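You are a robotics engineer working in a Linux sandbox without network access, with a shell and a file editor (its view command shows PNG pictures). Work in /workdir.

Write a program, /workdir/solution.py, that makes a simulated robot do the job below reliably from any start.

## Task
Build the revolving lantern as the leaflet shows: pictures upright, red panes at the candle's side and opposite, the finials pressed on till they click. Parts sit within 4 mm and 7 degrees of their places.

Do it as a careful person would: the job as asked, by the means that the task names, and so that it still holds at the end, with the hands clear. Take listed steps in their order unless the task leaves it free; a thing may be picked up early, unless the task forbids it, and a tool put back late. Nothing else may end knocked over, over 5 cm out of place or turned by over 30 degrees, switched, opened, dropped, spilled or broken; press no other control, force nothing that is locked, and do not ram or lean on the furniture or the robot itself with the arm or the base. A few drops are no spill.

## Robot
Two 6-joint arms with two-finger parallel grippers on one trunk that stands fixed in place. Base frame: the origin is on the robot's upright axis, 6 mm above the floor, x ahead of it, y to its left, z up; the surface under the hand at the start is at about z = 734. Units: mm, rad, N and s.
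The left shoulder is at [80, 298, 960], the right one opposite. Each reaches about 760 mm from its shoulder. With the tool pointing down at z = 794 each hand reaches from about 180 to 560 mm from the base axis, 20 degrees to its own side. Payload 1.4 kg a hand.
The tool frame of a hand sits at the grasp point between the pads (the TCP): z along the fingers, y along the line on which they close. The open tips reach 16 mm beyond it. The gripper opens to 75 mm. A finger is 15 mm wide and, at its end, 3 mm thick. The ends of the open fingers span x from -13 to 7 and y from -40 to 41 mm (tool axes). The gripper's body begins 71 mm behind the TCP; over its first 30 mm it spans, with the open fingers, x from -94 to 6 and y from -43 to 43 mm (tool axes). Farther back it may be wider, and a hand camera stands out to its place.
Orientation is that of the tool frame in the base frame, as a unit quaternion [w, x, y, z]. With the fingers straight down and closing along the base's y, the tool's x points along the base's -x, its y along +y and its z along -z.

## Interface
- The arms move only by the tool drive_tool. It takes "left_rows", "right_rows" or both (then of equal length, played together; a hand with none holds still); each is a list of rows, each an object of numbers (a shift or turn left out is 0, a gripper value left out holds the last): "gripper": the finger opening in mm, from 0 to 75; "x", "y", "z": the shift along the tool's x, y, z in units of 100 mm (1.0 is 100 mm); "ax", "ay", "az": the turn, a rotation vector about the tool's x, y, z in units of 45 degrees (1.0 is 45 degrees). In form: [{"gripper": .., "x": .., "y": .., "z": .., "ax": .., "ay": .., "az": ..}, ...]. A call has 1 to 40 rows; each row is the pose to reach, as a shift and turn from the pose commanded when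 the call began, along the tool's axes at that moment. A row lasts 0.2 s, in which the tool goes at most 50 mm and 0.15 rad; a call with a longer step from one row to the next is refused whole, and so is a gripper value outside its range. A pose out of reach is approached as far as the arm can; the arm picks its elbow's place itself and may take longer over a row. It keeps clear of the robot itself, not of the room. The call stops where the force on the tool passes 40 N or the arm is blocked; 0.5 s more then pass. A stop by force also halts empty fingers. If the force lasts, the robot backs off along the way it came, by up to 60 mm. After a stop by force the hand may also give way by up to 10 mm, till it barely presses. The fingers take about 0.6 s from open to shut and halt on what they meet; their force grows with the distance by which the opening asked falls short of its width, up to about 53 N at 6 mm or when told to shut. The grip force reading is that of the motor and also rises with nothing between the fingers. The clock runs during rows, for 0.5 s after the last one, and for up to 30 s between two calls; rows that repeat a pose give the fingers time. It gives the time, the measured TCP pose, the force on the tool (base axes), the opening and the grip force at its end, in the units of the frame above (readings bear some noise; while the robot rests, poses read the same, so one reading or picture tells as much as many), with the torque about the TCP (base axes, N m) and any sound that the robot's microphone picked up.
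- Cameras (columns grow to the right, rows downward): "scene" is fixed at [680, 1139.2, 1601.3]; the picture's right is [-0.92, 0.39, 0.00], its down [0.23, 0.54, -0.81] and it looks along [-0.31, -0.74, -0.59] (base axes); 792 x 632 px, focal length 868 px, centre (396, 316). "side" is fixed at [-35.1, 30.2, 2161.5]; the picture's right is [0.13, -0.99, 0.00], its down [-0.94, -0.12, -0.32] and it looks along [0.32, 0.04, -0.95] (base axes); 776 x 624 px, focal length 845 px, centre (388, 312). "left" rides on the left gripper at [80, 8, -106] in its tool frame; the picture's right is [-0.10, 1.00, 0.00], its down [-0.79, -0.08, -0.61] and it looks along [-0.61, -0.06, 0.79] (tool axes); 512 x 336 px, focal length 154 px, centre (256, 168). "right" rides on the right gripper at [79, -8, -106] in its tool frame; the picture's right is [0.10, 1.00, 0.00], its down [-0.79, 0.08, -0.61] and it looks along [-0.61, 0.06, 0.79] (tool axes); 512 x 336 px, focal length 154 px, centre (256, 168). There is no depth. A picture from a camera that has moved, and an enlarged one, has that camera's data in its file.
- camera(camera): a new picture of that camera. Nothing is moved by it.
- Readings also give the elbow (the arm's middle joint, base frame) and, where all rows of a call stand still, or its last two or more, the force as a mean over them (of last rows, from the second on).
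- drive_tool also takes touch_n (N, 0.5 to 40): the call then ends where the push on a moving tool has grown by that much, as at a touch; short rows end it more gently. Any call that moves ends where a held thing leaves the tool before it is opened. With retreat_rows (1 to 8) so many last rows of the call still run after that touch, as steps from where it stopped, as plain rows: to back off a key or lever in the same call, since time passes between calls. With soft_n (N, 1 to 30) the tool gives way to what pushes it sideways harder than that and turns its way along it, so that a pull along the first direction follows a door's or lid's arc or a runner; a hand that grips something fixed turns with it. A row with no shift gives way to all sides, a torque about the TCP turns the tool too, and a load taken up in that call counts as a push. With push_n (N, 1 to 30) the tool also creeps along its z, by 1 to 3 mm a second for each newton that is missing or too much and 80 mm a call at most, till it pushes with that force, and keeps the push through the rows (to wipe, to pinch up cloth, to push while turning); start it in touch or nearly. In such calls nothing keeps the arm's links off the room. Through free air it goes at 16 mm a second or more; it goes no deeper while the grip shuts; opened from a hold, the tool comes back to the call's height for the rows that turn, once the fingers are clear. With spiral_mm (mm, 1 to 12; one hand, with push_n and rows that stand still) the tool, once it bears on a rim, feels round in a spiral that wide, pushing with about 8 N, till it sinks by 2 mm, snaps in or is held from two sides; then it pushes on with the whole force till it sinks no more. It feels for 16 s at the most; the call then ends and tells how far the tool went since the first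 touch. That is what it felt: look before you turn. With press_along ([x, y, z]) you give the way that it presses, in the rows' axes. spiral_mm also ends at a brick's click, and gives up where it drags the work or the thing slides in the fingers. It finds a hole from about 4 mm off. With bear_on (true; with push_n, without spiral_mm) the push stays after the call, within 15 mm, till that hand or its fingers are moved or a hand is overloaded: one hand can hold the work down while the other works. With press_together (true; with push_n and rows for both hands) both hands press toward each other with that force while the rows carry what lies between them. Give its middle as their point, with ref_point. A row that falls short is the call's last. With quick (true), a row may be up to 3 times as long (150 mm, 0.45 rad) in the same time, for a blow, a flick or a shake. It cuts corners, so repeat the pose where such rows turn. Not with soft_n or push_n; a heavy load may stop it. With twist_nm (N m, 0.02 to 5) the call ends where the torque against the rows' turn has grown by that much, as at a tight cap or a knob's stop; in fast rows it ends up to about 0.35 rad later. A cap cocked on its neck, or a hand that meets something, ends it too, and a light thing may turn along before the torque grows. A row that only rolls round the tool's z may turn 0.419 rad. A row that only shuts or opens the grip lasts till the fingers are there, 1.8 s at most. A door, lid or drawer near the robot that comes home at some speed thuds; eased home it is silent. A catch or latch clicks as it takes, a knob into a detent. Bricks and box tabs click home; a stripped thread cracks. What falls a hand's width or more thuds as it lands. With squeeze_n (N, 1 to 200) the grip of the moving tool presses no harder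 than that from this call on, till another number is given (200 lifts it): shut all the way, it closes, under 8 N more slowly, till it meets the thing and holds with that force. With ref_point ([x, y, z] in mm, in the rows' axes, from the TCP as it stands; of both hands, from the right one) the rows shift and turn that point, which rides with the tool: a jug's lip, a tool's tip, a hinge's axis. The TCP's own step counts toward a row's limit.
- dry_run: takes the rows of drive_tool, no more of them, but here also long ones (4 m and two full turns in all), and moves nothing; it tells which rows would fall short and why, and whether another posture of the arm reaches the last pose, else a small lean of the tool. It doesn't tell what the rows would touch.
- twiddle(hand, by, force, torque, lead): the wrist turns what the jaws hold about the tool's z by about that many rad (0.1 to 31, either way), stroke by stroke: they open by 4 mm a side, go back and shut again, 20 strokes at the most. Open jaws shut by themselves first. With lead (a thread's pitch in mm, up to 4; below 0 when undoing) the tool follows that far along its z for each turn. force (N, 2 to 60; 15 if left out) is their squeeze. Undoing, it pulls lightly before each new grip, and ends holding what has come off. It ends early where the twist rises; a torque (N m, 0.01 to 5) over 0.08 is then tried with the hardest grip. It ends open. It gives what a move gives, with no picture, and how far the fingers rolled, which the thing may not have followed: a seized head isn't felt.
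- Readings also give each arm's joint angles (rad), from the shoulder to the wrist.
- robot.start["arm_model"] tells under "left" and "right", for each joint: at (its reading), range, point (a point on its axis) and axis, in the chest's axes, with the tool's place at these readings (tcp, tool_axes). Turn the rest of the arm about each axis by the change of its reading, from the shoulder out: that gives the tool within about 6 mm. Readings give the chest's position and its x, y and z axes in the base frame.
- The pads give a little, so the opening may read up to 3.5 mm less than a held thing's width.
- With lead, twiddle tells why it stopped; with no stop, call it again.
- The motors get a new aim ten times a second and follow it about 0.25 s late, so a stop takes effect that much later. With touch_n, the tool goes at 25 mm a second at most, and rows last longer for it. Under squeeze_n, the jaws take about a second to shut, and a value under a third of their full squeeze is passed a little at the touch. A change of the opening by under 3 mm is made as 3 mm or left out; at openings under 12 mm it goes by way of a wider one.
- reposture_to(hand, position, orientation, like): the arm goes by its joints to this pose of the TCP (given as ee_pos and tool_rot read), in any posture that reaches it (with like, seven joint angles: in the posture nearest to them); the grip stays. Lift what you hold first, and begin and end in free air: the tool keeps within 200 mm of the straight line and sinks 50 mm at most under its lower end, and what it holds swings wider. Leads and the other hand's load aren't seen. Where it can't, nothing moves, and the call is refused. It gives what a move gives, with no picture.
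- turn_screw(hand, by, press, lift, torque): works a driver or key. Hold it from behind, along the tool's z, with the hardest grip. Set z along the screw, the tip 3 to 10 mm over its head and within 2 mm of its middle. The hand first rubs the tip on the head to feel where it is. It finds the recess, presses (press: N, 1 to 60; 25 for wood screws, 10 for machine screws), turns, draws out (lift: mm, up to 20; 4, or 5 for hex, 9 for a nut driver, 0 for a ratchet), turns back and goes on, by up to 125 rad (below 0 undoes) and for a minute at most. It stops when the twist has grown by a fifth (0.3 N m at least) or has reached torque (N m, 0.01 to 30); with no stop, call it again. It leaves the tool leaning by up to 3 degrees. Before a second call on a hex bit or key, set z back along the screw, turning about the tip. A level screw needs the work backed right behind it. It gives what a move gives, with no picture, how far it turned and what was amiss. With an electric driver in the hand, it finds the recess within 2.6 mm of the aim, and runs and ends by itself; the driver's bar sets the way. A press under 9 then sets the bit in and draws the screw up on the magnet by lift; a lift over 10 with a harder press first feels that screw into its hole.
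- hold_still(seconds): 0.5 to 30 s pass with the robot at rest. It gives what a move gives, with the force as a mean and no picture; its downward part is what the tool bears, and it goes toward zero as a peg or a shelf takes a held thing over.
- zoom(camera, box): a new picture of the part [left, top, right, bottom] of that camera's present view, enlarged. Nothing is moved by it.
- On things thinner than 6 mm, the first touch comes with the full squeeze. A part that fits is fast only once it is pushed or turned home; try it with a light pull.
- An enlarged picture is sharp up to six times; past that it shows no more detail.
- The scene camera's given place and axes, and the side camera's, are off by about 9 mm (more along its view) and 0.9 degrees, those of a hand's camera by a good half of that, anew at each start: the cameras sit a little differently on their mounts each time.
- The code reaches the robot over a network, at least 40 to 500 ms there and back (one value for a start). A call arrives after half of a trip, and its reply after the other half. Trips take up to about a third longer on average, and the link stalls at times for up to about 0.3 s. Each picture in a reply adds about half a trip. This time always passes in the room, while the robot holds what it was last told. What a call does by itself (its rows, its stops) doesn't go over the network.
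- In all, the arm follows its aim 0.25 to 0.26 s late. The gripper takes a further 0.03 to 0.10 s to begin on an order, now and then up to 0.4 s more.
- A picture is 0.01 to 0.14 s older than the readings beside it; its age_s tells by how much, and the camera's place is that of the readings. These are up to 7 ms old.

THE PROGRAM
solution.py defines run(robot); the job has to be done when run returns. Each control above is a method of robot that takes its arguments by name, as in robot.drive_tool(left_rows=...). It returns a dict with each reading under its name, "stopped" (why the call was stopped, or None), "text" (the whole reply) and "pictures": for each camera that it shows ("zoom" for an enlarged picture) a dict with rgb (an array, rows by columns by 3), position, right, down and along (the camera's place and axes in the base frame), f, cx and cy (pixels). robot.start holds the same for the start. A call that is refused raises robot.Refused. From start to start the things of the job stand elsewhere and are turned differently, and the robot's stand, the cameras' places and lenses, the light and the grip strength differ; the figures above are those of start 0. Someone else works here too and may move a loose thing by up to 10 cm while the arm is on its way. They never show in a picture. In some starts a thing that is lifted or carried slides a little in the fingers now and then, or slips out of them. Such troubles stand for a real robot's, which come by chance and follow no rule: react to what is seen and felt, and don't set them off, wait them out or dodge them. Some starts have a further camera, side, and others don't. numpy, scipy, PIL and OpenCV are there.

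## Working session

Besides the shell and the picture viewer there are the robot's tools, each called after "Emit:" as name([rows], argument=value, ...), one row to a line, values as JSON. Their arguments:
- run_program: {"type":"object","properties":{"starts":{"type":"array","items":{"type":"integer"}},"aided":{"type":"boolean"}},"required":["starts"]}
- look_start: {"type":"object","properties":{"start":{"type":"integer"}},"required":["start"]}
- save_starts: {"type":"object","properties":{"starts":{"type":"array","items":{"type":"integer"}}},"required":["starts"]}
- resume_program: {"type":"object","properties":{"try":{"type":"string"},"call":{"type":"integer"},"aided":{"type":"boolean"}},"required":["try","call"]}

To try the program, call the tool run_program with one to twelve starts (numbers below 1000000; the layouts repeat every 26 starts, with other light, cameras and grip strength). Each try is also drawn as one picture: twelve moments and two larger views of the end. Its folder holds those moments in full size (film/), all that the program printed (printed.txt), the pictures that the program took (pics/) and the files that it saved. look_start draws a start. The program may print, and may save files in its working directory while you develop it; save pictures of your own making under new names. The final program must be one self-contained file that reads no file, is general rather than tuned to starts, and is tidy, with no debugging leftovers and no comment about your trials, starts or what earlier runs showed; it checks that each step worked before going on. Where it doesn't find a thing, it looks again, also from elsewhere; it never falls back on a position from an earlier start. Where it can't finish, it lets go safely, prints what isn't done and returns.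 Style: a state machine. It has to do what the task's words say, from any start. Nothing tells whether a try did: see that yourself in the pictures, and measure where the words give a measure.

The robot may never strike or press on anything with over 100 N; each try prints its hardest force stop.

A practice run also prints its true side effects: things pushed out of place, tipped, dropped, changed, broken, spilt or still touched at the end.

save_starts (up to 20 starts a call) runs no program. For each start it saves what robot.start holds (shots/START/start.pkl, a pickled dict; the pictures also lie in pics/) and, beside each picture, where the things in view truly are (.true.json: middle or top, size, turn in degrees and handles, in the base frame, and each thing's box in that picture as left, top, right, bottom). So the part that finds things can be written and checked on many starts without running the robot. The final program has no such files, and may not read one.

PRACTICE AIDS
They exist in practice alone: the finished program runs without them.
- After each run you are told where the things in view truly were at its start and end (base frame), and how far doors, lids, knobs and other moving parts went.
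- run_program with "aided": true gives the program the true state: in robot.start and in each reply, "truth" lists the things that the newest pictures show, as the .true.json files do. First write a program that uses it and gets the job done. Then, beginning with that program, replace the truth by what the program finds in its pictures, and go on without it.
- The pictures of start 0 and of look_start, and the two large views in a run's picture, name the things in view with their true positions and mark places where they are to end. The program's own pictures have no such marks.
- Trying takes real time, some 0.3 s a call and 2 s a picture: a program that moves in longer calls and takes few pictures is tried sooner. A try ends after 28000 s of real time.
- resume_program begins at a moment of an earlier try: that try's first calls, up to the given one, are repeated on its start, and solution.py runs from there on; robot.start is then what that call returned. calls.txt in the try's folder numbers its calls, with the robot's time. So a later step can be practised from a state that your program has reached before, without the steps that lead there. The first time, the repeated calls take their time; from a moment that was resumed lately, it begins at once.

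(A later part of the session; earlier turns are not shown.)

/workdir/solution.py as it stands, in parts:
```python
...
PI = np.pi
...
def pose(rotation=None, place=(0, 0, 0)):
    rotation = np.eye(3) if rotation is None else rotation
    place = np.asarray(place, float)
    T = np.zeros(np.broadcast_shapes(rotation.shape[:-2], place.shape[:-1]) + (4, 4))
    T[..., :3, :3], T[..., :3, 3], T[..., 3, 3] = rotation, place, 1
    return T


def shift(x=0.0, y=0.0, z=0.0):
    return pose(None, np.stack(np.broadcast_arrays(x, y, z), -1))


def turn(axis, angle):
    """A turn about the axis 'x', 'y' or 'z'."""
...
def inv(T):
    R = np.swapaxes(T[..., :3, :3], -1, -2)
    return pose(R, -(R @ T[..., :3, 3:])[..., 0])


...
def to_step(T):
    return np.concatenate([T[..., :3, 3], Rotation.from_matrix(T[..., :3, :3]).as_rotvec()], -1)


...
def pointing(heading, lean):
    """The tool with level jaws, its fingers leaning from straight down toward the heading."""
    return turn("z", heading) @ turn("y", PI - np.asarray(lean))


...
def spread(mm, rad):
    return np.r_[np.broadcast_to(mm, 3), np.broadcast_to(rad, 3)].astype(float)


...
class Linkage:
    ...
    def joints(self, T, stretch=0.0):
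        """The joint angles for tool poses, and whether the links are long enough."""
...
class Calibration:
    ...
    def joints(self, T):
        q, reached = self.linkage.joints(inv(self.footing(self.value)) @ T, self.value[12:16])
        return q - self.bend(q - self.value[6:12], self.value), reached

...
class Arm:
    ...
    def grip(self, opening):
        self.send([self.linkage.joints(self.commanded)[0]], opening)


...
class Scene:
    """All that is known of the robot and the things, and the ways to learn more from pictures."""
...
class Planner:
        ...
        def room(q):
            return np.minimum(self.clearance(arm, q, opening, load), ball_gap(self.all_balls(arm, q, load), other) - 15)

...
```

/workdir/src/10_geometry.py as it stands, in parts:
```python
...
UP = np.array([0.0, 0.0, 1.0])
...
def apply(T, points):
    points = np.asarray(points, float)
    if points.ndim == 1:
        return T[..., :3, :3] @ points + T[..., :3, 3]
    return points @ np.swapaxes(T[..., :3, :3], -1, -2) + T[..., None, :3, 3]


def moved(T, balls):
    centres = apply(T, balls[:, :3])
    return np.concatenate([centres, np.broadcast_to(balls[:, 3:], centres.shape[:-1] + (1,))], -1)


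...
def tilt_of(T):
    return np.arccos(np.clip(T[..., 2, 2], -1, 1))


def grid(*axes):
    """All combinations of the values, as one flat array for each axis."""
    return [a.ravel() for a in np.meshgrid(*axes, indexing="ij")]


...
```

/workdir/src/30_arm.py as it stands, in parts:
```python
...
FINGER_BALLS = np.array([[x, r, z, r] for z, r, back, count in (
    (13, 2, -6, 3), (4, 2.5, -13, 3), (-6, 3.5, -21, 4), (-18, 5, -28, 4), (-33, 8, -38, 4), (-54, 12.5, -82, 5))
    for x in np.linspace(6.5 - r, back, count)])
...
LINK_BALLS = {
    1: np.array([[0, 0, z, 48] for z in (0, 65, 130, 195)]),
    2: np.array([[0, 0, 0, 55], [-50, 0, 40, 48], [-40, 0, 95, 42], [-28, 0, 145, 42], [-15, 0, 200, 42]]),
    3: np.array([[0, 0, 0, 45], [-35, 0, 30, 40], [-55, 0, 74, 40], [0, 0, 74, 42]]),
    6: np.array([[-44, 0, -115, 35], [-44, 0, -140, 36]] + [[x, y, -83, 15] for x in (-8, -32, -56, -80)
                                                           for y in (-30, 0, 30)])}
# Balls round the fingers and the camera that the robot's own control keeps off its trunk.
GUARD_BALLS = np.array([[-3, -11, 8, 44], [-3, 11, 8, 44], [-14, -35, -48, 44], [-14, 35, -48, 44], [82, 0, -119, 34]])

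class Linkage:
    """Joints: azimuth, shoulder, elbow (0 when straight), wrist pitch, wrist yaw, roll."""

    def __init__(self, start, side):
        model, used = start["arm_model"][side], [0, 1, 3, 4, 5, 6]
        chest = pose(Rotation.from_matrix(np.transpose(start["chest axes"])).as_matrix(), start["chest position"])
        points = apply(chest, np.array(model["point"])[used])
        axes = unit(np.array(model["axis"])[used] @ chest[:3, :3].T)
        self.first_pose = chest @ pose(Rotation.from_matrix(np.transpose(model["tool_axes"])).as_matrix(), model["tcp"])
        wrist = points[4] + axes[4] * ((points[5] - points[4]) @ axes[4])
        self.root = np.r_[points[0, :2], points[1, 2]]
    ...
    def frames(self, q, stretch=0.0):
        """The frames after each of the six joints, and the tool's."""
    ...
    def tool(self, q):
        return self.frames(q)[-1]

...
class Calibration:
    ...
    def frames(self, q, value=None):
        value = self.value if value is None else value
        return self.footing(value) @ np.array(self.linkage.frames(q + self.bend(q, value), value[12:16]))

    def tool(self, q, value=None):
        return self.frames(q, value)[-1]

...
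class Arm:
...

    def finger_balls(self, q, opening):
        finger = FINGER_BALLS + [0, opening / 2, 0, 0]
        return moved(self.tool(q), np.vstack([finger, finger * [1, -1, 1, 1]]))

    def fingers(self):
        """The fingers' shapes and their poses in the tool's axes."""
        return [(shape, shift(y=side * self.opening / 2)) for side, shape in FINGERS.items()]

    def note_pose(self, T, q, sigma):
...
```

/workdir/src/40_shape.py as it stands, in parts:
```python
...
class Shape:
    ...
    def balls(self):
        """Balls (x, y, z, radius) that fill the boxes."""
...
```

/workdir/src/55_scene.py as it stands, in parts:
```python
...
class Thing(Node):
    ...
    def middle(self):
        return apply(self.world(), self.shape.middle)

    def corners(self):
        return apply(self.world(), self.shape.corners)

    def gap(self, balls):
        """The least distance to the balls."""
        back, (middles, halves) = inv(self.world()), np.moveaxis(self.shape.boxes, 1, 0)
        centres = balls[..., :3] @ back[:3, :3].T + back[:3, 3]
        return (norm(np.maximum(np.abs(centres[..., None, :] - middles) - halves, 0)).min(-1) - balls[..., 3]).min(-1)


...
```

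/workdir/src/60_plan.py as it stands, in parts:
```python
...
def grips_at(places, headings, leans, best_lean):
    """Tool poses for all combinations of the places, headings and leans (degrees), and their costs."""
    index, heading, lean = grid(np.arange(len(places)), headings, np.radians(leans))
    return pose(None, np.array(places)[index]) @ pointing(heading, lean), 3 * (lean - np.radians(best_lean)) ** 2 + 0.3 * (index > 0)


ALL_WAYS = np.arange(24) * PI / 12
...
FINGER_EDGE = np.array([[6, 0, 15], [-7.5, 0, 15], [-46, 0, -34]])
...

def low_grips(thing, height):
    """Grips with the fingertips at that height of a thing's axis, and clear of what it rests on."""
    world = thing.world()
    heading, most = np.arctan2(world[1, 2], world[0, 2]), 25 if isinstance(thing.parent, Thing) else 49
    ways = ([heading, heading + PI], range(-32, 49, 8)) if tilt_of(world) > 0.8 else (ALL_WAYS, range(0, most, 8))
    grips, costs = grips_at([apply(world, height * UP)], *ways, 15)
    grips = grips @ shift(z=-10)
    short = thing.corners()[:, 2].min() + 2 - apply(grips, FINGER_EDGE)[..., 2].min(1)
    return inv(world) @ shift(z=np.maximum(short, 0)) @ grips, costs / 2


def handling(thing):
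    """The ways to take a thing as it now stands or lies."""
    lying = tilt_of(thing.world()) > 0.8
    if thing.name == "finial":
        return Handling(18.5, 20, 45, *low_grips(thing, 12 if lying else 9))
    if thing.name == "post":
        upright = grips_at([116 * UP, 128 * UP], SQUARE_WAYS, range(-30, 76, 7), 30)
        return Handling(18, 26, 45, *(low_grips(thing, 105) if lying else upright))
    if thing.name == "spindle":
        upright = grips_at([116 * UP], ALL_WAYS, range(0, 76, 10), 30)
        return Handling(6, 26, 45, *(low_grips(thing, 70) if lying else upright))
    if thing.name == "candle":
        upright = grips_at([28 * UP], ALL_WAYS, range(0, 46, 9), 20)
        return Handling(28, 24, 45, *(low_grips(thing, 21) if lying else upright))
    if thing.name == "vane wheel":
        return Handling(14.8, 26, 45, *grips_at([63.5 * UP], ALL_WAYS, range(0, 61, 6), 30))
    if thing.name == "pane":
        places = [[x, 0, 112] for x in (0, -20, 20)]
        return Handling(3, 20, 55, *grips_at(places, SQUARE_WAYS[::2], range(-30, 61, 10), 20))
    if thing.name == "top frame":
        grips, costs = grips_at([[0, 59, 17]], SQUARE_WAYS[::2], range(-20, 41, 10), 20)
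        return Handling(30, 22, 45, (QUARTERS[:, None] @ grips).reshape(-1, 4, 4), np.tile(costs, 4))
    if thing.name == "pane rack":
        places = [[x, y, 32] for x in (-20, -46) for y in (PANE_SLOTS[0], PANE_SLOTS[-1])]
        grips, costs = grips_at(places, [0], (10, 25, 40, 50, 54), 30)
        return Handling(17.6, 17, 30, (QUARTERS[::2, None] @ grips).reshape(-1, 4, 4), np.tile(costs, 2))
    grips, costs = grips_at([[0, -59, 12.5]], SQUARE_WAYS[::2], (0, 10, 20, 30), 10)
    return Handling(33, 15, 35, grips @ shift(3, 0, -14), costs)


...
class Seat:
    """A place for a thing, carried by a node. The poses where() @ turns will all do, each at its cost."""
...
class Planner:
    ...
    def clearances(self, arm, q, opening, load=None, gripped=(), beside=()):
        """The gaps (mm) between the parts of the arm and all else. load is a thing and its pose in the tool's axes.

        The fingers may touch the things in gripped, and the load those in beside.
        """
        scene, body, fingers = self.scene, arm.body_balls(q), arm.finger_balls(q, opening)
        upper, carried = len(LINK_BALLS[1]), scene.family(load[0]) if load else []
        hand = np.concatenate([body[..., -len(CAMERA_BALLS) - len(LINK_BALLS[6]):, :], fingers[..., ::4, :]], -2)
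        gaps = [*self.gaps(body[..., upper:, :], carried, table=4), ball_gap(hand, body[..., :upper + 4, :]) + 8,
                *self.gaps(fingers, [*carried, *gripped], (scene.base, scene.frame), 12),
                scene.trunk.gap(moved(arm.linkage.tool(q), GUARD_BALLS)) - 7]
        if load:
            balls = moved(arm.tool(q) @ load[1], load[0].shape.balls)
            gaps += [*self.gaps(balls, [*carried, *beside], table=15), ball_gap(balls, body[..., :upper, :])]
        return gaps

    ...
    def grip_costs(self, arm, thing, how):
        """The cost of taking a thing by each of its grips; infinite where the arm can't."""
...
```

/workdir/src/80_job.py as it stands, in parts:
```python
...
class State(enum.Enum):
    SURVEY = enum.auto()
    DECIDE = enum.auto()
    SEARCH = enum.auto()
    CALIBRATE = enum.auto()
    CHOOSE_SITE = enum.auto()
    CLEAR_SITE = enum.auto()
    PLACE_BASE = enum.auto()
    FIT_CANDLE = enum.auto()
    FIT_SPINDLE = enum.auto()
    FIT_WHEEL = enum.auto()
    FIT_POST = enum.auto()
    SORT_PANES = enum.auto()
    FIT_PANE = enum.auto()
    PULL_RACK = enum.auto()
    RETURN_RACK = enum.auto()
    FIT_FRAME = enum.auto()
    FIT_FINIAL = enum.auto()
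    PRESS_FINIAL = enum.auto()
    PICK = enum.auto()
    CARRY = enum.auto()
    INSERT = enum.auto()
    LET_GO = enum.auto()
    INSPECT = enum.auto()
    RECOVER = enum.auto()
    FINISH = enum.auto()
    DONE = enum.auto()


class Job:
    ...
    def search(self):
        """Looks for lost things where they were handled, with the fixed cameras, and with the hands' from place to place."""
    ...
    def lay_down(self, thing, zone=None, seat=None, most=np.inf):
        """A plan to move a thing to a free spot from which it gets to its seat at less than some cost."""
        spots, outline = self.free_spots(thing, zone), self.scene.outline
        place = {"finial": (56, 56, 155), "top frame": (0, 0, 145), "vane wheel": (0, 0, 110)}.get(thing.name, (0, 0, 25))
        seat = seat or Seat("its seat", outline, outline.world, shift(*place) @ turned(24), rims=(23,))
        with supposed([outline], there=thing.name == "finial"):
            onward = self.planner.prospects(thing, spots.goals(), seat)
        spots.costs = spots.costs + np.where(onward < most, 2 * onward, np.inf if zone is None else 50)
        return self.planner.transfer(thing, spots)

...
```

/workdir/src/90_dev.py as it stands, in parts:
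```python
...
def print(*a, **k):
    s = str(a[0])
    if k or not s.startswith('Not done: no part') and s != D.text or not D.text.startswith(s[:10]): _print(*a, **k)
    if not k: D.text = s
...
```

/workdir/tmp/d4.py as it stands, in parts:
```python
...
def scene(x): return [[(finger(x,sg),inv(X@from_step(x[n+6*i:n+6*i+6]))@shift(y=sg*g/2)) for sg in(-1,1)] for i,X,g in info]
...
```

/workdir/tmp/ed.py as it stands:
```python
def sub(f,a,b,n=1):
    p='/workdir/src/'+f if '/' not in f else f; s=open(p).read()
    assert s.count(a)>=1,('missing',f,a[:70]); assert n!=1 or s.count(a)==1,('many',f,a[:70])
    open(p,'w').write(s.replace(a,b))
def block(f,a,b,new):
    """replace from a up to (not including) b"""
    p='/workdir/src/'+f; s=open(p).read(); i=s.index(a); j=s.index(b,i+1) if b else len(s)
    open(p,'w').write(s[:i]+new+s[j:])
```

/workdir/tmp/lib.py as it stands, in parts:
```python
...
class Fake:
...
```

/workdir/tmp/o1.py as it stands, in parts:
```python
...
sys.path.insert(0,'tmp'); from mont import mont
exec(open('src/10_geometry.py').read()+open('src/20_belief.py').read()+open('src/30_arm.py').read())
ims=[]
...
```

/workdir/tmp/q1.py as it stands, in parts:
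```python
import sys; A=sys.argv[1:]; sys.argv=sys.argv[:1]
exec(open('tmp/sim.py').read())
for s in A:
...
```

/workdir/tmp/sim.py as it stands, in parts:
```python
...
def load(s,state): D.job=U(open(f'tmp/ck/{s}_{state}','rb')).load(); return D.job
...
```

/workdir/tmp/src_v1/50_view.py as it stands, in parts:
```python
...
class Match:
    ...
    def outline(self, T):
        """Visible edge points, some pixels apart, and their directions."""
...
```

```bash
cd /workdir && cat tmp/x2.py; ls runs/014_start2; head -c 1500 runs/014_start2/printed.txt; cat build.py; tail -30 runs/014_start2/solution.py 2>/dev/null
```

```text
import sys,re,collections; sys.path+=['tmp']
from lib import *
from scipy.optimize import least_squares
out=pickle.load(open('runs/014_start2/dry.pkl','rb')); S=Scene(Fake(pickle.load(open('shots/2/start.pkl','rb')))); arm=S.arms[0]
B=[];Fr=[]
for Ts,r in out:
    m=re.search(r'\(row (\d+): the arm would meet the robot.s body; short by ([\d.]+)',r['text'])
    if m: k=int(m[1])-1; B.append(shift(z=4)@Ts[k]) if k else 0; Fr+=list(Ts[max(0,k-5):max(0,k-1)])
    elif 'every' in r['text']: Fr+=list(Ts[-10:])
    else: print(r['text'][:150])
B=np.array(B);Fr=np.array(Fr)
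def show(T):
    q=arm.linkage.joints(T)[0]; F=arm.linkage.frames(q); h=moved(F[6],LINK_BALLS[6]); k=(h[:,0]-h[:,3]).argmin()
    print(T[:3,3].round(),'z',T[:3,2].round(1),'x',T[:3,0].round(1),'cam',apply(T,[80,8,-106]).round(),'hand',h[k].round())
for T in sorted([T for T in B if abs(T[1,3]-298)>150],key=lambda T:T[0,0])[::2]: show(T)
show(arm.linkage.tool(np.array([-1.15,0.428,1.65,0.9,-0.02,0.77])))
show(pose(Rotation.from_quat([.818,.572,.001,.051]).as_matrix(),[230.4,2.7,833.5]))
print('-----')
def gaps(T,p):
    X,Z,rf,ax,ay,az,bx,by,bz,R,H,cx,cz=p
    f=np.linspace([ax,ay,az,rf],[bx,by,bz,rf],4); balls=moved(T,np.vstack([f,f*[1,-1,1,1],[[cx,8,cz,30]]]))
    slab=np.hypot(np.maximum(balls[...,0]-X,0),np.maximum(balls[...,2]-Z,0))-balls[...,3]+np.maximum(np.abs(balls[...,1])-430,0)
    col=np.hypot(np.maximum(norm(balls[...,:2]-[60,298])-R,0),np.maximum(balls[...,2]-H,0))-balls[...,3]
    return np.minimum(slab,col).min(-1)
p0=np.array([160,830,40,0,45,-10,-40,50,-60,60,990,80,-106.])
r=least_squares(lambda p:np.r_[gaps(B,p),np.minimum(gaps(Fr,p),0),.1*(p-p0)],p0,loss='soft_l1',f_scale=4); print(r.x); print(np.sort(gaps(B,r.x)).round().astype(int).tolist(),np.sort(gaps(Fr,r.x))[:30:3].round())
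for T in B[gaps(B,r.x)>10]: show(T)
calls.txt
dry.pkl
film
film.png
pics
printed.txt
solution.py
['stopped', 'text', 'every row is in reach', 'truth'] every row is in reach
['stopped', 'text', 'every row is in reach', 'truth'] every row is in reach
['stopped', 'text', 'every row is in reach', 'truth'] every row is in reach
time_s: 69.6
left_ee_pos: [230.4, 2.7, 833.5]
left_tool_rot: [0.051, 0.818, 0.572, 0.001]
left_ft_force: [0.0, 1.9, 0.9]
left_moment: [0.02, 0.03, 0.0]
left_opening: 74.9
left_gripper_force: 0.1
left_joint angles: [1.15, 0.428, 0.0, 1.902, 0.712, 1.592, -0.771]
left_elbow: [113.0, 182.0, 1200.1]
left hand out of reach, approached as far as the arm can: row 1 (row 1: the arm would meet the robot's body; short by 16.0 mm and 0.0 rad)
right_ee_pos: [296.2, -409.1, 968.8]
right_tool_rot: [-0.001, 0.002, 1.0, -0.006]
right_ft_force: [-0.6, -0.3, 0.0]
right_moment: [-0.01, 0.01, 0.0]
right_opening: 74.9
right_gripper_force: 0.1
right_joint angles: [-0.365, 0.108, 0.0, 1.756, 1.276, 1.583, -0.361]
right_elbow: [105.0, -316.9, 1222.1]
left joints allow a turn about the tool's z of: [0.0, -2.967]
chest position: [0.1, 0.0, 960.0]
chest axes: [[1.0, 0.0, 0.0], [0.0, 1.0, 0.0], [0.0, 0.0, 1.0]] None ['stopped', 'text', 'time_s', 'chest position', 'chest axes', 'truth', 'pictures']
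time_s: 70.6
left_ee_pos: [230.4, 2.7, 833.5]
left_tool_rot: [0.051, 0.818, 0.572, 0.001]
left_ft_force: [-0.7, 1.4, 0.2]
left_mean force: [-0.4, 1.49, 0.53]
left_moment: [-0.03, 0.03, -0.03]
left_opening: 74.9
left_gripper_force: 0.0
left_joint angles: [1.15, 0.428, 0.0, 1.902, 0.712, #!/usr/bin/env python3
"""build.py final | dev [STOP_AT] [run-folder call] ; optional tmp/patch.py is exec'd with job"""
import sys,glob,zipfile,base64,os
s=''.join(open(f).read() for f in sorted(glob.glob('src/[1-8][0-9]_*.py')))
a=sys.argv[1:]
if a[0]=='dev':
    ck=None
    if len(a)>2: ck=(int(a[3]),base64.b64encode(zipfile.ZipFile(f'runs/{a[2]}/rec.zip').read('ck%04d'%int(a[3]))).decode())
    s+=open('src/90_dev.py').read()+'\nOFFLINE=False\nSTOP_AT=%r\nPATCH=%r\nCHECKPOINT=%r\n'%(a[1] if len(a)>1 else '',os.environ.get('PATCH',''),ck)
compile(s,'solution.py','exec'); open('solution.py','w').write(s); print(len(s.split('\n')),'lines')
    def recover(self):
        """Finds out what the hands still hold and lifts them clear."""
        for arm in self.scene.arms:
            self.worker.back_off(arm)
        return State.SEARCH

    def give_up(self):
        self.report()
        return State.DONE


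def run(robot):
    Job(robot).run()

import pickle
def run(robot):
    S=Scene(robot); arm=S.arms[0]; rng=np.random.default_rng(0); out=[]
    def rows(Ts): return [dict(zip(("x","y","z","ax","ay","az"),map(float,s))) for s in to_step(inv(arm.commanded)@np.array(Ts))/spread(100,PI/4)]
    while len(out)<260:
        p=[rng.uniform(205,330),rng.uniform(-120,480),750]; az=np.arctan2(p[1]-298,p[0]-60)
        T=pose(None,p)@pointing(az+rng.uniform(-1.3,1.3),np.radians(rng.uniform(-30,50)))
        Ts=shift(z=np.arange(250,-1,-10))@T; q,room=arm.joints(Ts[8:])
        if room.min()<0.05: continue
        q,room=arm.joints(Ts); Ts=Ts[np.argmax(room>0.05):]
        r=robot.dry_run(left_rows=rows(Ts)); out.append((Ts,{k:v for k,v in r.items() if k!='pictures'}))
    pickle.dump(out,open('dry.pkl','wb'))
    for o in out[:3]: print(list(o[1]),o[1]['text'][:700])
    q=np.array([-1.15,0.48,1.65,0.9,-0.02,0.77]); arm.glide([q-[0,.3,0,-.3,0,0],q])
    r=robot.drive_tool(left_rows=rows(shift(z=[-15,-30,-45])@arm.commanded)); print(r['text'],r['stopped'],[k for k in r if not k.startswith(('left','right'))])
    r=robot.drive_tool(left_rows=[{'z':0}]); print(r['text'][:300])
```

```bash
cd /workdir && ./build.py final && cat >> solution.py <<'E'

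import pickle,re
def run(robot):
    S=Scene(robot); arm=S.arms[1]; out=[]
    def rows(Ts): return [dict(zip(("x","y","z","ax","ay","az"),map(float,s))) for s in to_step(inv(arm.commanded)@np.array(Ts))/spread(100,PI/4)]
    for opening in (75,30):
        arm.grip(opening); rng=np.random.default_rng(0); n=0
        while n<(25 if opening==75 else 200):
            p=[280,rng.uniform(-420,40),rng.choice([748,760,775,795])]; az=np.arctan2(p[1]+298,230-60)
            T=pose(None,p)@pointing(az+rng.uniform(-1.9,1.9),np.radians(rng.uniform(-45,30)))@turn('x',rng.choice([0,0,.25,-.25]))
            Ts=shift(x=-np.arange(40)*3.)@T; q,room=arm.joints(Ts)
            if room[:25].min()<0.02: continue
            Ts=Ts[:np.argmin(np.r_[room,0]>0.01)]; n+=1
            r=robot.dry_run(right_rows=rows(Ts)); out.append((opening,Ts,r['text']))
    pickle.dump(out,open('dry.pkl','wb'))
    print(out[0][2][:600])
E
```

```text
2496 lines
```

Emit:
run_program(starts=[6], aided=true)

```text
start 6: the program ran to its end; ended at 39 s after 227 calls; force stops 0; side effects: none; picture: runs/016_start6/film.png
truly, at the start (base frame, mm): lantern base middle [502.0, 23.0, 744.0], turned -178.0 degrees; lantern post middle [532.0, -269.0, 823.0], turned -99.0 degrees; lantern post middle [523.0, -324.0, 823.0], turned -99.0 degrees; lantern post middle [515.0, -378.0, 823.0], turned -99.0 degrees; lantern post middle [506.0, -432.0, 823.0], turned -99.0 degrees; lantern pane middle [609.0, 276.0, 803.0], turned -107.0 degrees; lantern pane middle [643.0, 265.0, 803.0], turned -107.0 degrees; lantern pane middle [681.0, 254.0, 803.0], turned -107.0 degrees; lantern pane middle [715.0, 243.0, 803.0], turned -107.0 degrees; battery candle middle [353.0, -364.0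, 757.0], turned -50.0 degrees; spindle middle [540.0, -215.0, 811.0], turned -99.0 degrees; vane wheel middle [424.0, -167.0, 767.0], turned -12.0 degrees; top frame middle [453.0, 287.0, 739.0], turned -41.0 degrees; finial middle [398.0, -86.0, 744.0], turned -147.0 degrees; finial middle [254.0, -264.0, 744.0], turned 46.0 degrees; finial middle [292.0, -403.0, 744.0], turned 160.0 degrees
truly, at the end (base frame, mm): lantern base middle [502.0, 23.0, 744.0], turned -178.0 degrees; lantern post middle [532.0, -269.0, 823.0], turned -99.0 degrees; lantern post middle [523.0, -324.0, 823.0], turned -99.0 degrees; lantern post middle [515.0, -378.0, 823.0], turned -99.0 degrees; lantern post middle [506.0, -432.0, 823.0], turned -99.0 degrees; lantern pane middle [609.0, 276.0, 803.0], turned -107.0 degrees; lantern pane middle [643.0, 265.0, 803.0], turned -107.0 degrees; lantern pane middle [681.0, 254.0, 803.0], turned -107.0 degrees; lantern pane middle [715.0, 243.0, 803.0], turned -107.0 degrees; battery candle middle [353.0, -364.0, 757.0], turned -50.0 degrees; spindle middle [540.0, -215.0, 811.0], turned -99.0 degrees; vane wheel middle [424.0, -167.0, 767.0], turned -12.0 degrees; top frame middle [453.0, 287.0, 739.0], turned -41.0 degrees; finial middle [398.0, -86.0, 744.0], turned -147.0 degrees; finial middle [254.0, -264.0, 744.0], turned 46.0 degrees; finial middle [292.0, -403.0, 744.0], turned 160.0 degrees
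right hand would fall short: row 30, 31, 32, 33, 34, 35, 36, 37, 38, 39, 40 (row 30: the arm would meet the robot's body; short by 5.0 mm and 0.0 rad; no clear posture reaches the last pose from here)
```

```bash
cd /workdir && cat > tmp/x3.py <<'E'
import sys,re,collections; sys.path+=['tmp']
from lib import *
from scipy.optimize import least_squares
out=pickle.load(open('runs/016_start6/dry.pkl','rb')); S=Scene(Fake(pickle.load(open('shots/6/start.pkl','rb')))); arm=S.arms[1]
B=[];Fr=[];res={75:[],30:[]};sh=[]
for op,Ts,t in out:
    m=re.search(r'\(row (\d+): the arm would meet the robot.s body; short by ([\d.]+)',t)
    res[op].append(int(m[1]) if m else 0)
    if m:
        k=int(m[1])-1; sh.append(float(m[2]))
        if k: B.append(shift(x=1.5)@Ts[k])
    elif 'every' in t: Fr.append(Ts[-1])
    else: print(t[-150:])
print(res[75],res[30][:25],sep='\n'); print(collections.Counter(sh))
B=np.array(B); Fr=np.array(Fr); g=S.trunk.gap(moved(B,GUARD_BALLS)); print(np.sort(g).round().astype(int).tolist()); print(len(Fr),np.sort(S.trunk.gap(moved(Fr,GUARD_BALLS))).round())
for T,gg in sorted(zip(B,g),key=lambda a:a[1])[::6]:
    print(round(gg),T[:3,3].round(),'z',T[:3,2].round(1),'x',T[:3,0].round(1),'ball',np.argmin([S.trunk.gap(moved(T,b[None])) for b in GUARD_BALLS]))
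pickle.dump((B,Fr),open('tmp/guard.pkl','wb'))
E
OMP_NUM_THREADS=1 python3 tmp/x3.py
```

```text
 34, 35, 36, 37, 38, 39, 40 (row 1: the arm would meet the other arm; short by 24.0 mm and 0.14 rad; no clear posture reaches the last pose from here)
34, 35, 36, 37, 38, 39, 40 (row 1: the arm would meet the other arm; short by 70.0 mm and 0.663 rad; no clear posture reaches the last pose from here)
4, 35, 36, 37, 38, 39, 40 (row 1: the arm would meet the other arm; short by 169.0 mm and 1.222 rad; no clear posture reaches the last pose from here)
4, 35, 36, 37, 38, 39, 40 (row 1: the arm would meet the other arm; short by 108.0 mm and 0.175 rad; no clear posture reaches the last pose from here)
34, 35, 36, 37, 38, 39, 40 (row 1: the arm would meet the other arm; short by 86.0 mm and 0.698 rad; no clear posture reaches the last pose from here)
34, 35, 36, 37, 38, 39, 40 (row 1: the arm would meet the other arm; short by 40.0 mm and 0.454 rad; no clear posture reaches the last pose from here)
3, 34, 35, 36, 37, 38, 39, 40 (row 8: the arm would meet the other arm; short by 3.0 mm and 0.0 rad; no clear posture reaches the last pose from here)
34, 35, 36, 37, 38, 39, 40 (row 1: the arm would meet the other arm; short by 82.0 mm and 0.628 rad; no clear posture reaches the last pose from here)
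 34, 35, 36, 37, 38, 39, 40 (row 1: the arm would meet the other arm; short by 24.0 mm and 0.14 rad; no clear posture reaches the last pose from here)
34, 35, 36, 37, 38, 39, 40 (row 1: the arm would meet the other arm; short by 70.0 mm and 0.663 rad; no clear posture reaches the last pose from here)
4, 35, 36, 37, 38, 39, 40 (row 1: the arm would meet the other arm; short by 169.0 mm and 1.222 rad; no clear posture reaches the last pose from here)
4, 35, 36, 37, 38, 39, 40 (row 1: the arm would meet the other arm; short by 108.0 mm and 0.175 rad; no clear posture reaches the last pose from here)
34, 35, 36, 37, 38, 39, 40 (row 1: the arm would meet the other arm; short by 86.0 mm and 0.698 rad; no clear posture reaches the last pose from here)
34, 35, 36, 37, 38, 39, 40 (row 1: the arm would meet the other arm; short by 40.0 mm and 0.454 rad; no clear posture reaches the last pose from here)
3, 34, 35, 36, 37, 38, 39, 40 (row 8: the arm would meet the other arm; short by 3.0 mm and 0.0 rad; no clear posture reaches the last pose from here)
34, 35, 36, 37, 38, 39, 40 (row 1: the arm would meet the other arm; short by 82.0 mm and 0.628 rad; no clear posture reaches the last pose from here)
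4, 35, 36, 37, 38, 39, 40 (row 1: the arm would meet the other arm; short by 213.0 mm and 1.693 rad; no clear posture reaches the last pose from here)
.0 mm and 0.122 rad; no clear posture reaches the last pose from here; it does with the tool turned by [0.279, 0.419, -0.175] rad about the base axes)
4, 35, 36, 37, 38, 39, 40 (row 1: the arm would meet the other arm; short by 135.0 mm and 1.553 rad; no clear posture reaches the last pose from here)
34, 35, 36, 37, 38, 39, 40 (row 1: the arm would meet the other arm; short by 204.0 mm and 1.78 rad; no clear posture reaches the last pose from here)
4, 35, 36, 37, 38, 39, 40 (row 1: the arm would meet the other arm; short by 130.0 mm and 0.297 rad; no clear posture reaches the last pose from here)
 34, 35, 36, 37, 38, 39, 40 (row 1: the arm would meet the other arm; short by 60.0 mm and 0.07 rad; no clear posture reaches the last pose from here)
34, 35, 36, 37, 38, 39, 40 (row 1: the arm would meet the other arm; short by 94.0 mm and 1.344 rad; no clear posture reaches the last pose from here)
4, 35, 36, 37, 38, 39, 40 (row 1: the arm would meet the other arm; short by 122.0 mm and 1.082 rad; no clear posture reaches the last pose from here)
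34, 35, 36, 37, 38, 39, 40 (row 1: the arm would meet the other arm; short by 40.0 mm and 0.297 rad; no clear posture reaches the last pose from here)
34, 35, 36, 37, 38, 39, 40 (row 1: the arm would meet the other arm; short by 15.0 mm and 0.087 rad; no clear posture reaches the last pose from here)
4, 35, 36, 37, 38, 39, 40 (row 1: the arm would meet the other arm; short by 165.0 mm and 0.541 rad; no clear posture reaches the last pose from here)
34, 35, 36, 37, 38, 39, 40 (row 1: the arm would meet the other arm; short by 98.0 mm and 0.681 rad; no clear posture reaches the last pose from here)
4, 35, 36, 37, 38, 39, 40 (row 1: the arm would meet the other arm; short by 149.0 mm and 1.257 rad; no clear posture reaches the last pose from here)
4, 35, 36, 37, 38, 39, 40 (row 1: the arm would meet the other arm; short by 120.0 mm and 0.175 rad; no clear posture reaches the last pose from here)
34, 35, 36, 37, 38, 39, 40 (row 1: the arm would meet the other arm; short by 92.0 mm and 0.244 rad; no clear posture reaches the last pose from here)
.0 mm and 0.105 rad; no clear posture reaches the last pose from here; it does with the tool turned by [0.401, 0.314, -0.105] rad about the base axes)
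4, 35, 36, 37, 38, 39, 40 (row 1: the arm would meet the other arm; short by 107.0 mm and 0.663 rad; no clear posture reaches the last pose from here)
34, 35, 36, 37, 38, 39, 40 (row 1: the arm would meet the other arm; short by 79.0 mm and 0.838 rad; no clear posture reaches the last pose from here)
1.0 mm and 0.07 rad; no clear posture reaches the last pose from here; it does with the tool turned by [0.401, 0.314, -0.105] rad about the base axes)
4, 35, 36, 37, 38, 39, 40 (row 1: the arm would meet the other arm; short by 139.0 mm and 0.541 rad; no clear posture reaches the last pose from here)
4, 35, 36, 37, 38, 39, 40 (row 1: the arm would meet the other arm; short by 165.0 mm and 0.524 rad; no clear posture reaches the last pose from here)
4.0 mm and 0.122 rad; no clear posture reaches the last pose from here; it does with the tool turned by [0.122, 0.506, 0.017] rad about the base axes)
34, 35, 36, 37, 38, 39, 40 (row 1: the arm would meet the other arm; short by 84.0 mm and 0.681 rad; no clear posture reaches the last pose from here)
4, 35, 36, 37, 38, 39, 40 (row 1: the arm would meet the other arm; short by 104.0 mm and 0.925 rad; no clear posture reaches the last pose from here)
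34, 35, 36, 37, 38, 39, 40 (row 1: the arm would meet the other arm; short by 40.0 mm and 0.122 rad; no clear posture reaches the last pose from here)
4, 35, 36, 37, 38, 39, 40 (row 1: the arm would meet the other arm; short by 139.0 mm and 1.292 rad; no clear posture reaches the last pose from here)
34, 35, 36, 37, 38, 39, 40 (row 1: the arm would meet the other arm; short by 94.0 mm and 0.524 rad; no clear posture reaches the last pose from here)
34, 35, 36, 37, 38, 39, 40 (row 1: the arm would meet the other arm; short by 35.0 mm and 0.349 rad; no clear posture reaches the last pose from here)
34, 35, 36, 37, 38, 39, 40 (row 1: the arm would meet the other arm; short by 84.0 mm and 0.628 rad; no clear posture reaches the last pose from here)
, 34, 35, 36, 37, 38, 39, 40 (row 18: the arm would meet the other arm; short by 3.0 mm and 0.0 rad; no clear posture reaches the last pose from here)
4, 35, 36, 37, 38, 39, 40 (row 1: the arm would meet the other arm; short by 116.0 mm and 0.175 rad; no clear posture reaches the last pose from here)
3.0 mm and 0.017 rad; no clear posture reaches the last pose from here; it does with the tool turned by [0.401, 0.332, 0.017] rad about the base axes)
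34, 35, 36, 37, 38, 39, 40 (row 1: the arm would meet the other arm; short by 27.0 mm and 0.052 rad; no clear posture reaches the last pose from here)
34, 35, 36, 37, 38, 39, 40 (row 1: the arm would meet the other arm; short by 46.0 mm and 0.262 rad; no clear posture reaches the last pose from here)
, 34, 35, 36, 37, 38, 39, 40 (row 18: the arm would meet the other arm; short by 3.0 mm and 0.0 rad; no clear posture reaches the last pose from here)
4, 35, 36, 37, 38, 39, 40 (row 1: the arm would meet the other arm; short by 127.0 mm and 0.628 rad; no clear posture reaches the last pose from here)
4, 35, 36, 37, 38, 39, 40 (row 1: the arm would meet the other arm; short by 118.0 mm and 0.209 rad; no clear posture reaches the last pose from here)
4, 35, 36, 37, 38, 39, 40 (row 1: the arm would meet the other arm; short by 108.0 mm and 0.384 rad; no clear posture reaches the last pose from here)
34, 35, 36, 37, 38, 39, 40 (row 1: the arm would meet the other arm; short by 128.0 mm and 0.75 rad; no clear posture reaches the last pose from here)
63.0 mm and 0.122 rad; no clear posture reaches the last pose from here; it does with the tool turned by [0.14, 0.506, -0.07] rad about the base axes)
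4, 35, 36, 37, 38, 39, 40 (row 1: the arm would meet the other arm; short by 107.0 mm and 0.244 rad; no clear posture reaches the last pose from here)
34, 35, 36, 37, 38, 39, 40 (row 1: the arm would meet the other arm; short by 67.0 mm and 0.367 rad; no clear posture reaches the last pose from here)
4, 35, 36, 37, 38, 39, 40 (row 1: the arm would meet the other arm; short by 155.0 mm and 1.047 rad; no clear posture reaches the last pose from here)
4, 35, 36, 37, 38, 39, 40 (row 1: the arm would meet the other arm; short by 123.0 mm and 1.222 rad; no clear posture reaches the last pose from here)
4, 35, 36, 37, 38, 39, 40 (row 1: the arm would meet the other arm; short by 101.0 mm and 0.768 rad; no clear posture reaches the last pose from here)
 34, 35, 36, 37, 38, 39, 40 (row 1: the arm would meet the other arm; short by 73.0 mm and 0.14 rad; no clear posture reaches the last pose from here)
4, 35, 36, 37, 38, 39, 40 (row 1: the arm would meet the other arm; short by 168.0 mm and 1.431 rad; no clear posture reaches the last pose from here)
34, 35, 36, 37, 38, 39, 40 (row 1: the arm would meet the other arm; short by 49.0 mm and 0.454 rad; no clear posture reaches the last pose from here)
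4, 35, 36, 37, 38, 39, 40 (row 1: the arm would meet the other arm; short by 178.0 mm and 1.309 rad; no clear posture reaches the last pose from here)
6.0 mm and 0.035 rad; no clear posture reaches the last pose from here; it does with the tool turned by [0.192, 0.14, -0.122] rad about the base axes)
4, 35, 36, 37, 38, 39, 40 (row 1: the arm would meet the other arm; short by 132.0 mm and 1.466 rad; no clear posture reaches the last pose from here)
34, 35, 36, 37, 38, 39, 40 (row 1: the arm would meet the other arm; short by 136.0 mm and 0.89 rad; no clear posture reaches the last pose from here)
 34, 35, 36, 37, 38, 39, 40 (row 1: the arm would meet the other arm; short by 75.0 mm and 0.82 rad; no clear posture reaches the last pose from here)
4, 35, 36, 37, 38, 39, 40 (row 1: the arm would meet the other arm; short by 198.0 mm and 1.449 rad; no clear posture reaches the last pose from here)
4, 35, 36, 37, 38, 39, 40 (row 1: the arm would meet the other arm; short by 112.0 mm and 1.204 rad; no clear posture reaches the last pose from here)
4, 35, 36, 37, 38, 39, 40 (row 1: the arm would meet the other arm; short by 138.0 mm and 0.105 rad; no clear posture reaches the last pose from here)
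 34, 35, 36, 37, 38, 39, 40 (row 1: the arm would meet the other arm; short by 81.0 mm and 0.07 rad; no clear posture reaches the last pose from here)
3, 34, 35, 36, 37, 38, 39, 40 (row 1: the arm would meet the other arm; short by 3.0 mm and 0.0 rad; no clear posture reaches the last pose from here)
34, 35, 36, 37, 38, 39, 40 (row 1: the arm would meet the other arm; short by 95.0 mm and 0.105 rad; no clear posture reaches the last pose from here)
7.0 mm and 0.087 rad; no clear posture reaches the last pose from here; it does with the tool turned by [0.14, 0.489, -0.122] rad about the base axes)
4, 35, 36, 37, 38, 39, 40 (row 1: the arm would meet the other arm; short by 170.0 mm and 0.349 rad; no clear posture reaches the last pose from here)
4, 35, 36, 37, 38, 39, 40 (row 1: the arm would meet the other arm; short by 104.0 mm and 0.803 rad; no clear posture reaches the last pose from here)
[30, 0, 0, 0, 0, 7, 0, 38, 7, 25, 8, 36, 31, 22, 22, 6, 36, 0, 0, 16, 23, 18, 1, 39, 0]
[36, 0, 0, 0, 0, 7, 0, 40, 14, 32, 8, 40, 35, 28, 22, 6, 39, 0, 0, 20, 30, 26, 1, 37, 0]
Counter({4.0: 47, 5.0: 43, 3.0: 24, 6.0: 19, 33.0: 2, 39.0: 1, 36.0: 1, 35.0: 1, 26.0: 1})
[-40, -39, -38, -37, -36, -35, -34, -33, -32, -32, -32, -31, -31, -30, -30, -30, -30, -29, -29, -29, -29, -29, -29, -29, -28, -28, -28, -28, -28, -28, -28, -28, -28, -28, -28, -28, -28, -27, -27, -27, -27, -27, -27, -27, -26, -26, -26, -26, -25, -25, -25, -25, -25, -24, -24, -24, -24, -24, -24, -24, -23, -23, -23, -23, -22, -22, -22, -22, -21, -21, -21, -20, -20, -19, -19, -19, -19, -18, -17, -17, -17, -16, -16, -16, -16, -15, -13, -13, -13, -13, -12, -12, -12, -11, -10, -7, -7, -7, -7, -7, -6, -6, -5, -5, -5, -5, -5, -5, -5, -4, -4, -4, -3, -2, -2, -2, -1, -1, 1, 3, 3, 7, 8, 9, 11, 17, 21, 24, 27, 29, 34, 35]
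8 [-38. -27. -27. -26. -25. -16. -16. -13.]
-40 [ 164. -253.  775.] z [-0.5 -0.2 -0.8] x [-0.7 -0.3  0.6] ball 1
-34 [ 170. -131.  775.] z [-0.4  0.5 -0.8] x [-0.7  0.4  0.6] ball 0
-31 [ 176. -383.  748.] z [-0.4 -0.3 -0.9] x [-0.3 -0.8  0.4] ball 3
-29 [ 176. -284.  760.] z [-0.4  0.6 -0.7] x [-0.2  0.7  0.7] ball 2
-28 [ 180. -273.  795.] z [-0.4 -0.4 -0.9] x [-0.6 -0.6  0.5] ball 1
-28 [ 180. -213.  795.] z [-0.4  0.5 -0.7] x [-0.6  0.4  0.7] ball 0
-28 [ 206. -275.  748.] z [-0.   0.3 -1. ] x [ 0.  -1.  -0.3] ball 3
-27 [ 206. -199.  760.] z [-0.   0.4 -0.9] x [ 0.1 -0.9 -0.4] ball 3
-25 [ 200. -234.  795.] z [-0.  0. -1.] x [-0.4  0.9  0. ] ball 2
-24 [ 176. -360.  760.] z [-0.3  0.3 -0.9] x [-0.6  0.6  0.4] ball 2
-23 [ 206. -114.  795.] z [ 0.1  0.2 -1. ] x [-0.4 -0.9 -0.3] ball 3
-22 [ 216. -296.  795.] z [ 0.  -0.3 -0.9] x [ 0.1 -0.9  0.3] ball 3
-20 [ 212. -316.  748.] z [ 0.1 -0.2 -1. ] x [-0.2  0.9 -0.2] ball 2
-17 [ 192. -112.  775.] z [ 0.1 -0.  -1. ] x [-0.8  0.5 -0.1] ball 2
-16 [ 194. -207.  775.] z [ 0.1 -0.1 -1. ] x [-0.9  0.5 -0.1] ball 2
-12 [ 272. -364.  760.] z [ 0.2  0.3 -0.9] x [-0.9 -0.3 -0.3] ball 4
-7 [ 236. -367.  748.] z [ 0.4  0.3 -0.9] x [-0.3 -0.8 -0.5] ball 3
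-5 [ 272. -414.  748.] z [ 0.1 -0.2 -1. ] x [-1.  -0.2 -0.1] ball 4
-5 [ 272. -160.  775.] z [ 0.2  0.3 -0.9] x [-0.9 -0.4 -0.3] ball 4
-2 [ 242. -253.  775.] z [ 0.2 -0.5 -0.9] x [ 0.3 -0.8  0.5] ball 3
3 [ 260. -240.  760.] z [ 0.2  0.2 -1. ] x [-0.8  0.6 -0. ] ball 4
21 [ 236. -113.  775.] z [-0.3 -0.1 -1. ] x [ 0.8 -0.6 -0.2] ball 3
```

```bash
cd /workdir && cat > tmp/x4.py <<'E'
import sys,re,collections; sys.path+=['tmp']
from lib import *
from scipy.optimize import least_squares
S=Scene(Fake(pickle.load(open('shots/6/start.pkl','rb'))))
B=[];O=[];Q=[];A=[]
for op,Ts,t in pickle.load(open('runs/016_start6/dry.pkl','rb')):
    m=re.search(r'\(row (\d+): the arm would meet the robot.s body; short by ([\d.]+)',t)
    if m and int(m[1])>1 and float(m[2])<7: B.append(shift(x=1.5)@Ts[int(m[1])-1]);O.append(op);A.append(1)
for Ts,r in pickle.load(open('runs/014_start2/dry.pkl','rb')):
    m=re.search(r'\(row (\d+): the arm would meet the robot.s body; short by ([\d.]+)',r['text'])
    if m and int(m[1])>1: B.append(shift(z=5)@Ts[int(m[1])-1]);O.append(75);A.append(0)
rows=[]
for T,op,a in zip(B,O,A):
    L=S.arms[a].linkage; F=L.frames(L.joints(T)[0]); f=FINGER_BALLS+[0,op/2,0,0]; f=np.vstack([f,f*[1,-1,1,1]])
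    g=[S.trunk.gap(moved(T,f[f[:,2]>-10])),S.trunk.gap(moved(T,f[f[:,2]<-10])),S.trunk.gap(moved(T,LINK_BALLS[6])),S.trunk.gap(moved(F[3],LINK_BALLS[3])),S.trunk.gap(moved(T,GUARD_BALLS[-1:]))]
    rows.append(g)
rows=np.array(rows); B=np.array(B); O=np.array(O)
def gaps(p):
    b=p.reshape(-1,4); f=b[:-1][None]+O[:,None,None]/2*[0,1,0,0]; balls=np.concatenate([f,f*[1,-1,1,1],np.broadcast_to(b[-1],(len(O),1,4))],1)
    c=np.einsum('nij,nkj->nki',B[:,:3,:3],balls[...,:3])+B[:,None,:3,3]
    return S.trunk.gap(np.concatenate([c,balls[...,3:]],-1))
p0=np.array([[-3,-26,8,44],[-14,-2,-48,44],[-60,0,-50,44],[82,0,-119,34.]]).ravel()
r=least_squares(lambda p:np.r_[gaps(p),.05*(p-p0)],p0,loss='soft_l1',f_scale=2); print(r.x.reshape(-1,4)); g=gaps(r.x); print(np.quantile(g,[0,.02,.1,.3,.5,.7,.9,.98,1]).round(1))
for k in np.argsort(-g)[:8]: T=B[k]; print(round(g[k]),O[k],T[:3,3].round(),'z',T[:3,2].round(1),'x',T[:3,0].round(1),rows[k].round())
E
OMP_NUM_THREADS=1 python3 tmp/x4.py
```

```text
[[  61.1  -104.71   -8.11    0.07]
 [ -22.03   -6.97  -13.12   29.53]
 [ -64.55  -15.    -73.92   53.9 ]
 [  83.59   -6.07 -115.08   25.16]]
[-20.8  -7.1  -3.2  -0.1  -0.1   0.1   3.5   7.6  15.2]
15 30 [ 278. -166.  748.] z [ 0.4 -0.4 -0.8] x [ 0.3 -0.8  0.6] [100.  45.  11.  -5.  74.]
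14 75 [206. -10. 865.] z [ 0. -0. -1.] x [-0.2  1.  -0. ] [ 12.  36.  93. 140. 110.]
12 75 [206. 344. 865.] z [ 0.   0.3 -1. ] x [-0.  -1.  -0.3] [12. 33. 50. 68. 61.]
9 30 [ 222. -192.  775.] z [ 0.3 -0.  -1. ] x [-0.2  1.  -0.1] [43. 16.  5. 26.  9.]
8 30 [ 188. -417.  775.] z [-0.2  0.1 -1. ] x [-0.4 -0.9  0. ] [12. 11. 20. 86. 59.]
8 30 [ 210. -187.  775.] z [ 0.2  0.2 -1. ] x [-0.6  0.8  0. ] [33. 13.  5. 36. 16.]
7 75 [319. 122. 825.] z [ 0.6  0.2 -0.7] x [-0.7 -0.2 -0.7] [145. 112. 105. 120.  -2.]
7 75 [294. 306. 825.] z [ 0.5  0.3 -0.8] x [-0.7 -0.4 -0.6] [110.  82.  86.  65.  -1.]
```

```bash
cd /workdir && cat >> tmp/x4.py <<'E'
print('----')
r=least_squares(lambda p:(rows-p).min(1),[12,10,5,0,0.],loss='soft_l1',f_scale=2); print(r.x); g=(rows-r.x).min(1); print(np.quantile(g,[0,.02,.1,.3,.5,.7,.9,.98,1]).round(1))
w=(rows-r.x).argmin(1)
for k in range(5): print(k,(w==k).sum(),np.quantile(rows[w==k,k],[0,.1,.5,.9,1]).round() if (w==k).any() else '')
E
OMP_NUM_THREADS=1 python3 tmp/x4.py | sed -n '/----/,$p'
```

```text
----
[  2.54   9.59   4.02 -12.01  -5.49]
[-22.7 -10.4  -5.3  -1.9   0.2   1.9   5.6  10.   11.6]
0 28 [-2. -2.  3. 13. 14.]
1 83 [ 0.  5. 10. 16. 21.]
2 13 [-2. -1.  5.  7. 11.]
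3 0 
4 82 [-28. -13.  -5.  -1.   3.]
```

```bash
cd /workdir
python3 - <<'E'
import sys; sys.path+=['tmp']
from ed import *
block('30_arm.py','# Balls round the fingers and the camera','\n\nclass Linkage','''

def finger_balls(opening):
    finger = FINGER_BALLS + [0, opening / 2, 0, 0]
    return np.vstack([finger, finger * [1, -1, 1, 1]])
''')
block('30_arm.py','    def finger_balls(self, q, opening):','    def fingers(self):','''    def finger_balls(self, q, opening):
        return moved(self.tool(q), finger_balls(opening))

    def guard_balls(self, q, opening):
        """Balls round the fingers and the camera that the robot's own control keeps off its trunk."""
        return moved(self.linkage.tool(q), np.vstack([finger_balls(opening) + [0, 0, 0, 15], [82, 0, -119, 40]]))

''')
sub('60_plan.py','scene.trunk.gap(moved(arm.linkage.tool(q), GUARD_BALLS)) - 7]','scene.trunk.gap(arm.guard_balls(q, opening))]')
block('60_plan.py','def low_grips','def handling','''def low_grips(thing, height):
    """Grips with the fingertips at that height of a thing's axis, and clear of what it rests on."""
    world = thing.world()
    heading, most = np.arctan2(world[1, 2], world[0, 2]), 25 if isinstance(thing.parent, Thing) else 49
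    ways = ([heading, heading + PI], range(-32, 49, 8)) if tilt_of(world) > 0.8 else (ALL_WAYS, range(0, most, 8))
    grips, costs = grips_at([apply(world, height * UP)], *ways, 15)
    bank, k = grid([0, -0.2, 0.2] if tilt_of(world) > 0.8 else [0], np.arange(len(grips)))
    grips = world @ turn("z", bank) @ inv(world) @ grips[k] @ shift(z=-10)
    short = thing.corners()[:, 2].min() + 2 + 12 * np.abs(bank) - apply(grips, FINGER_EDGE)[..., 2].min(1)
    return inv(world) @ shift(z=np.maximum(short, 0)) @ grips, costs[k] / 2 + 15 * np.abs(bank)


''')
sub('80_job.py','Seat("its seat", outline, outline.world,','Seat("its seat", self.scene.base, outline.world,')
E
cat > tmp/q2.py <<'E'
import sys; A=sys.argv[1:]; sys.argv=sys.argv[:1]
exec(open('tmp/sim.py').read())
for s in range(26):
    job=load(s,'CHOOSE_SITE'); S=job.scene; P_=job.planner
    for f in S.finials:
        c=[round(P_.grip_costs(a,f,handling(f)).min(),1) for a in S.arms]
        if min(c)>2: print(s,f.name,S.finials.index(f) if f in S.finials else '',f.middle(), f.world()[:3,2],*c)
E
OMP_NUM_THREADS=1 python3 tmp/q2.py; (OMP_NUM_THREADS=1 python3 tmp/sim.py 6 17 & OMP_NUM_THREADS=1 python3 tmp/sim.py 19 5; wait)
```

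```text
6 finial 3 [ 199.9 -306.5  743.8] [ 0.5 -0.9  0. ] inf 3.1
9 finial 1 [374.  -2. 748.] [0.1 1.  0. ] 4.3 3.1
14 finial 0 [244. -80. 759.] [-1.  -0.1  0. ] 2.6 2.6
17 finial 2 [ 269. -227.  748.] [-0.9 -0.4  0. ] inf inf
18 finial 2 [458.  36. 743.] [-0.4  0.9  0. ] 3.5 inf
25 finial 3 [ 328.7 -197.6  756.8] [0.5 0.9 0. ] 3.7 2.8
6 t=942 cpu=43 fiR7 toL1 HOL2 HOL2 RACKL3 RACKL2 toL0 fiR1 fiR0 fiR1 fiL0 fiR3 fiR0 fiR4 fiR1 fiL0  
19 t=971 cpu=43 fiR5 RACKL3 RACKL0 toL0 fiR1 fiR0 fiL1 fiL0 fiR5 fiL1 fiR0 fiR4 fiL1 fiL0  {'the left arm has no free way'}
5 t=992 cpu=47 fiL4 toL2 HOL3 paL3 HOL2 paL3 RACKL2 RACKL2 toL0 fiR1 fiR0 fiL1 fiL0 fiL6 fiL1 fiR0 fiR4 fiL1 fiL0  
17 t=1087 cpu=68 fiL6 HOL7 toL2 HOL4 HOL3 toL3 HOL3 HOL2 RACKL2 toL3 RACKL11 toL0 fiR1 fiR0 fiL1 fiL0 fiR3 fiR1 fiR0 fiR3 fiR1 fiR0  
```

```bash
cd /workdir && ./build.py dev
```

```text
2645 lines
```

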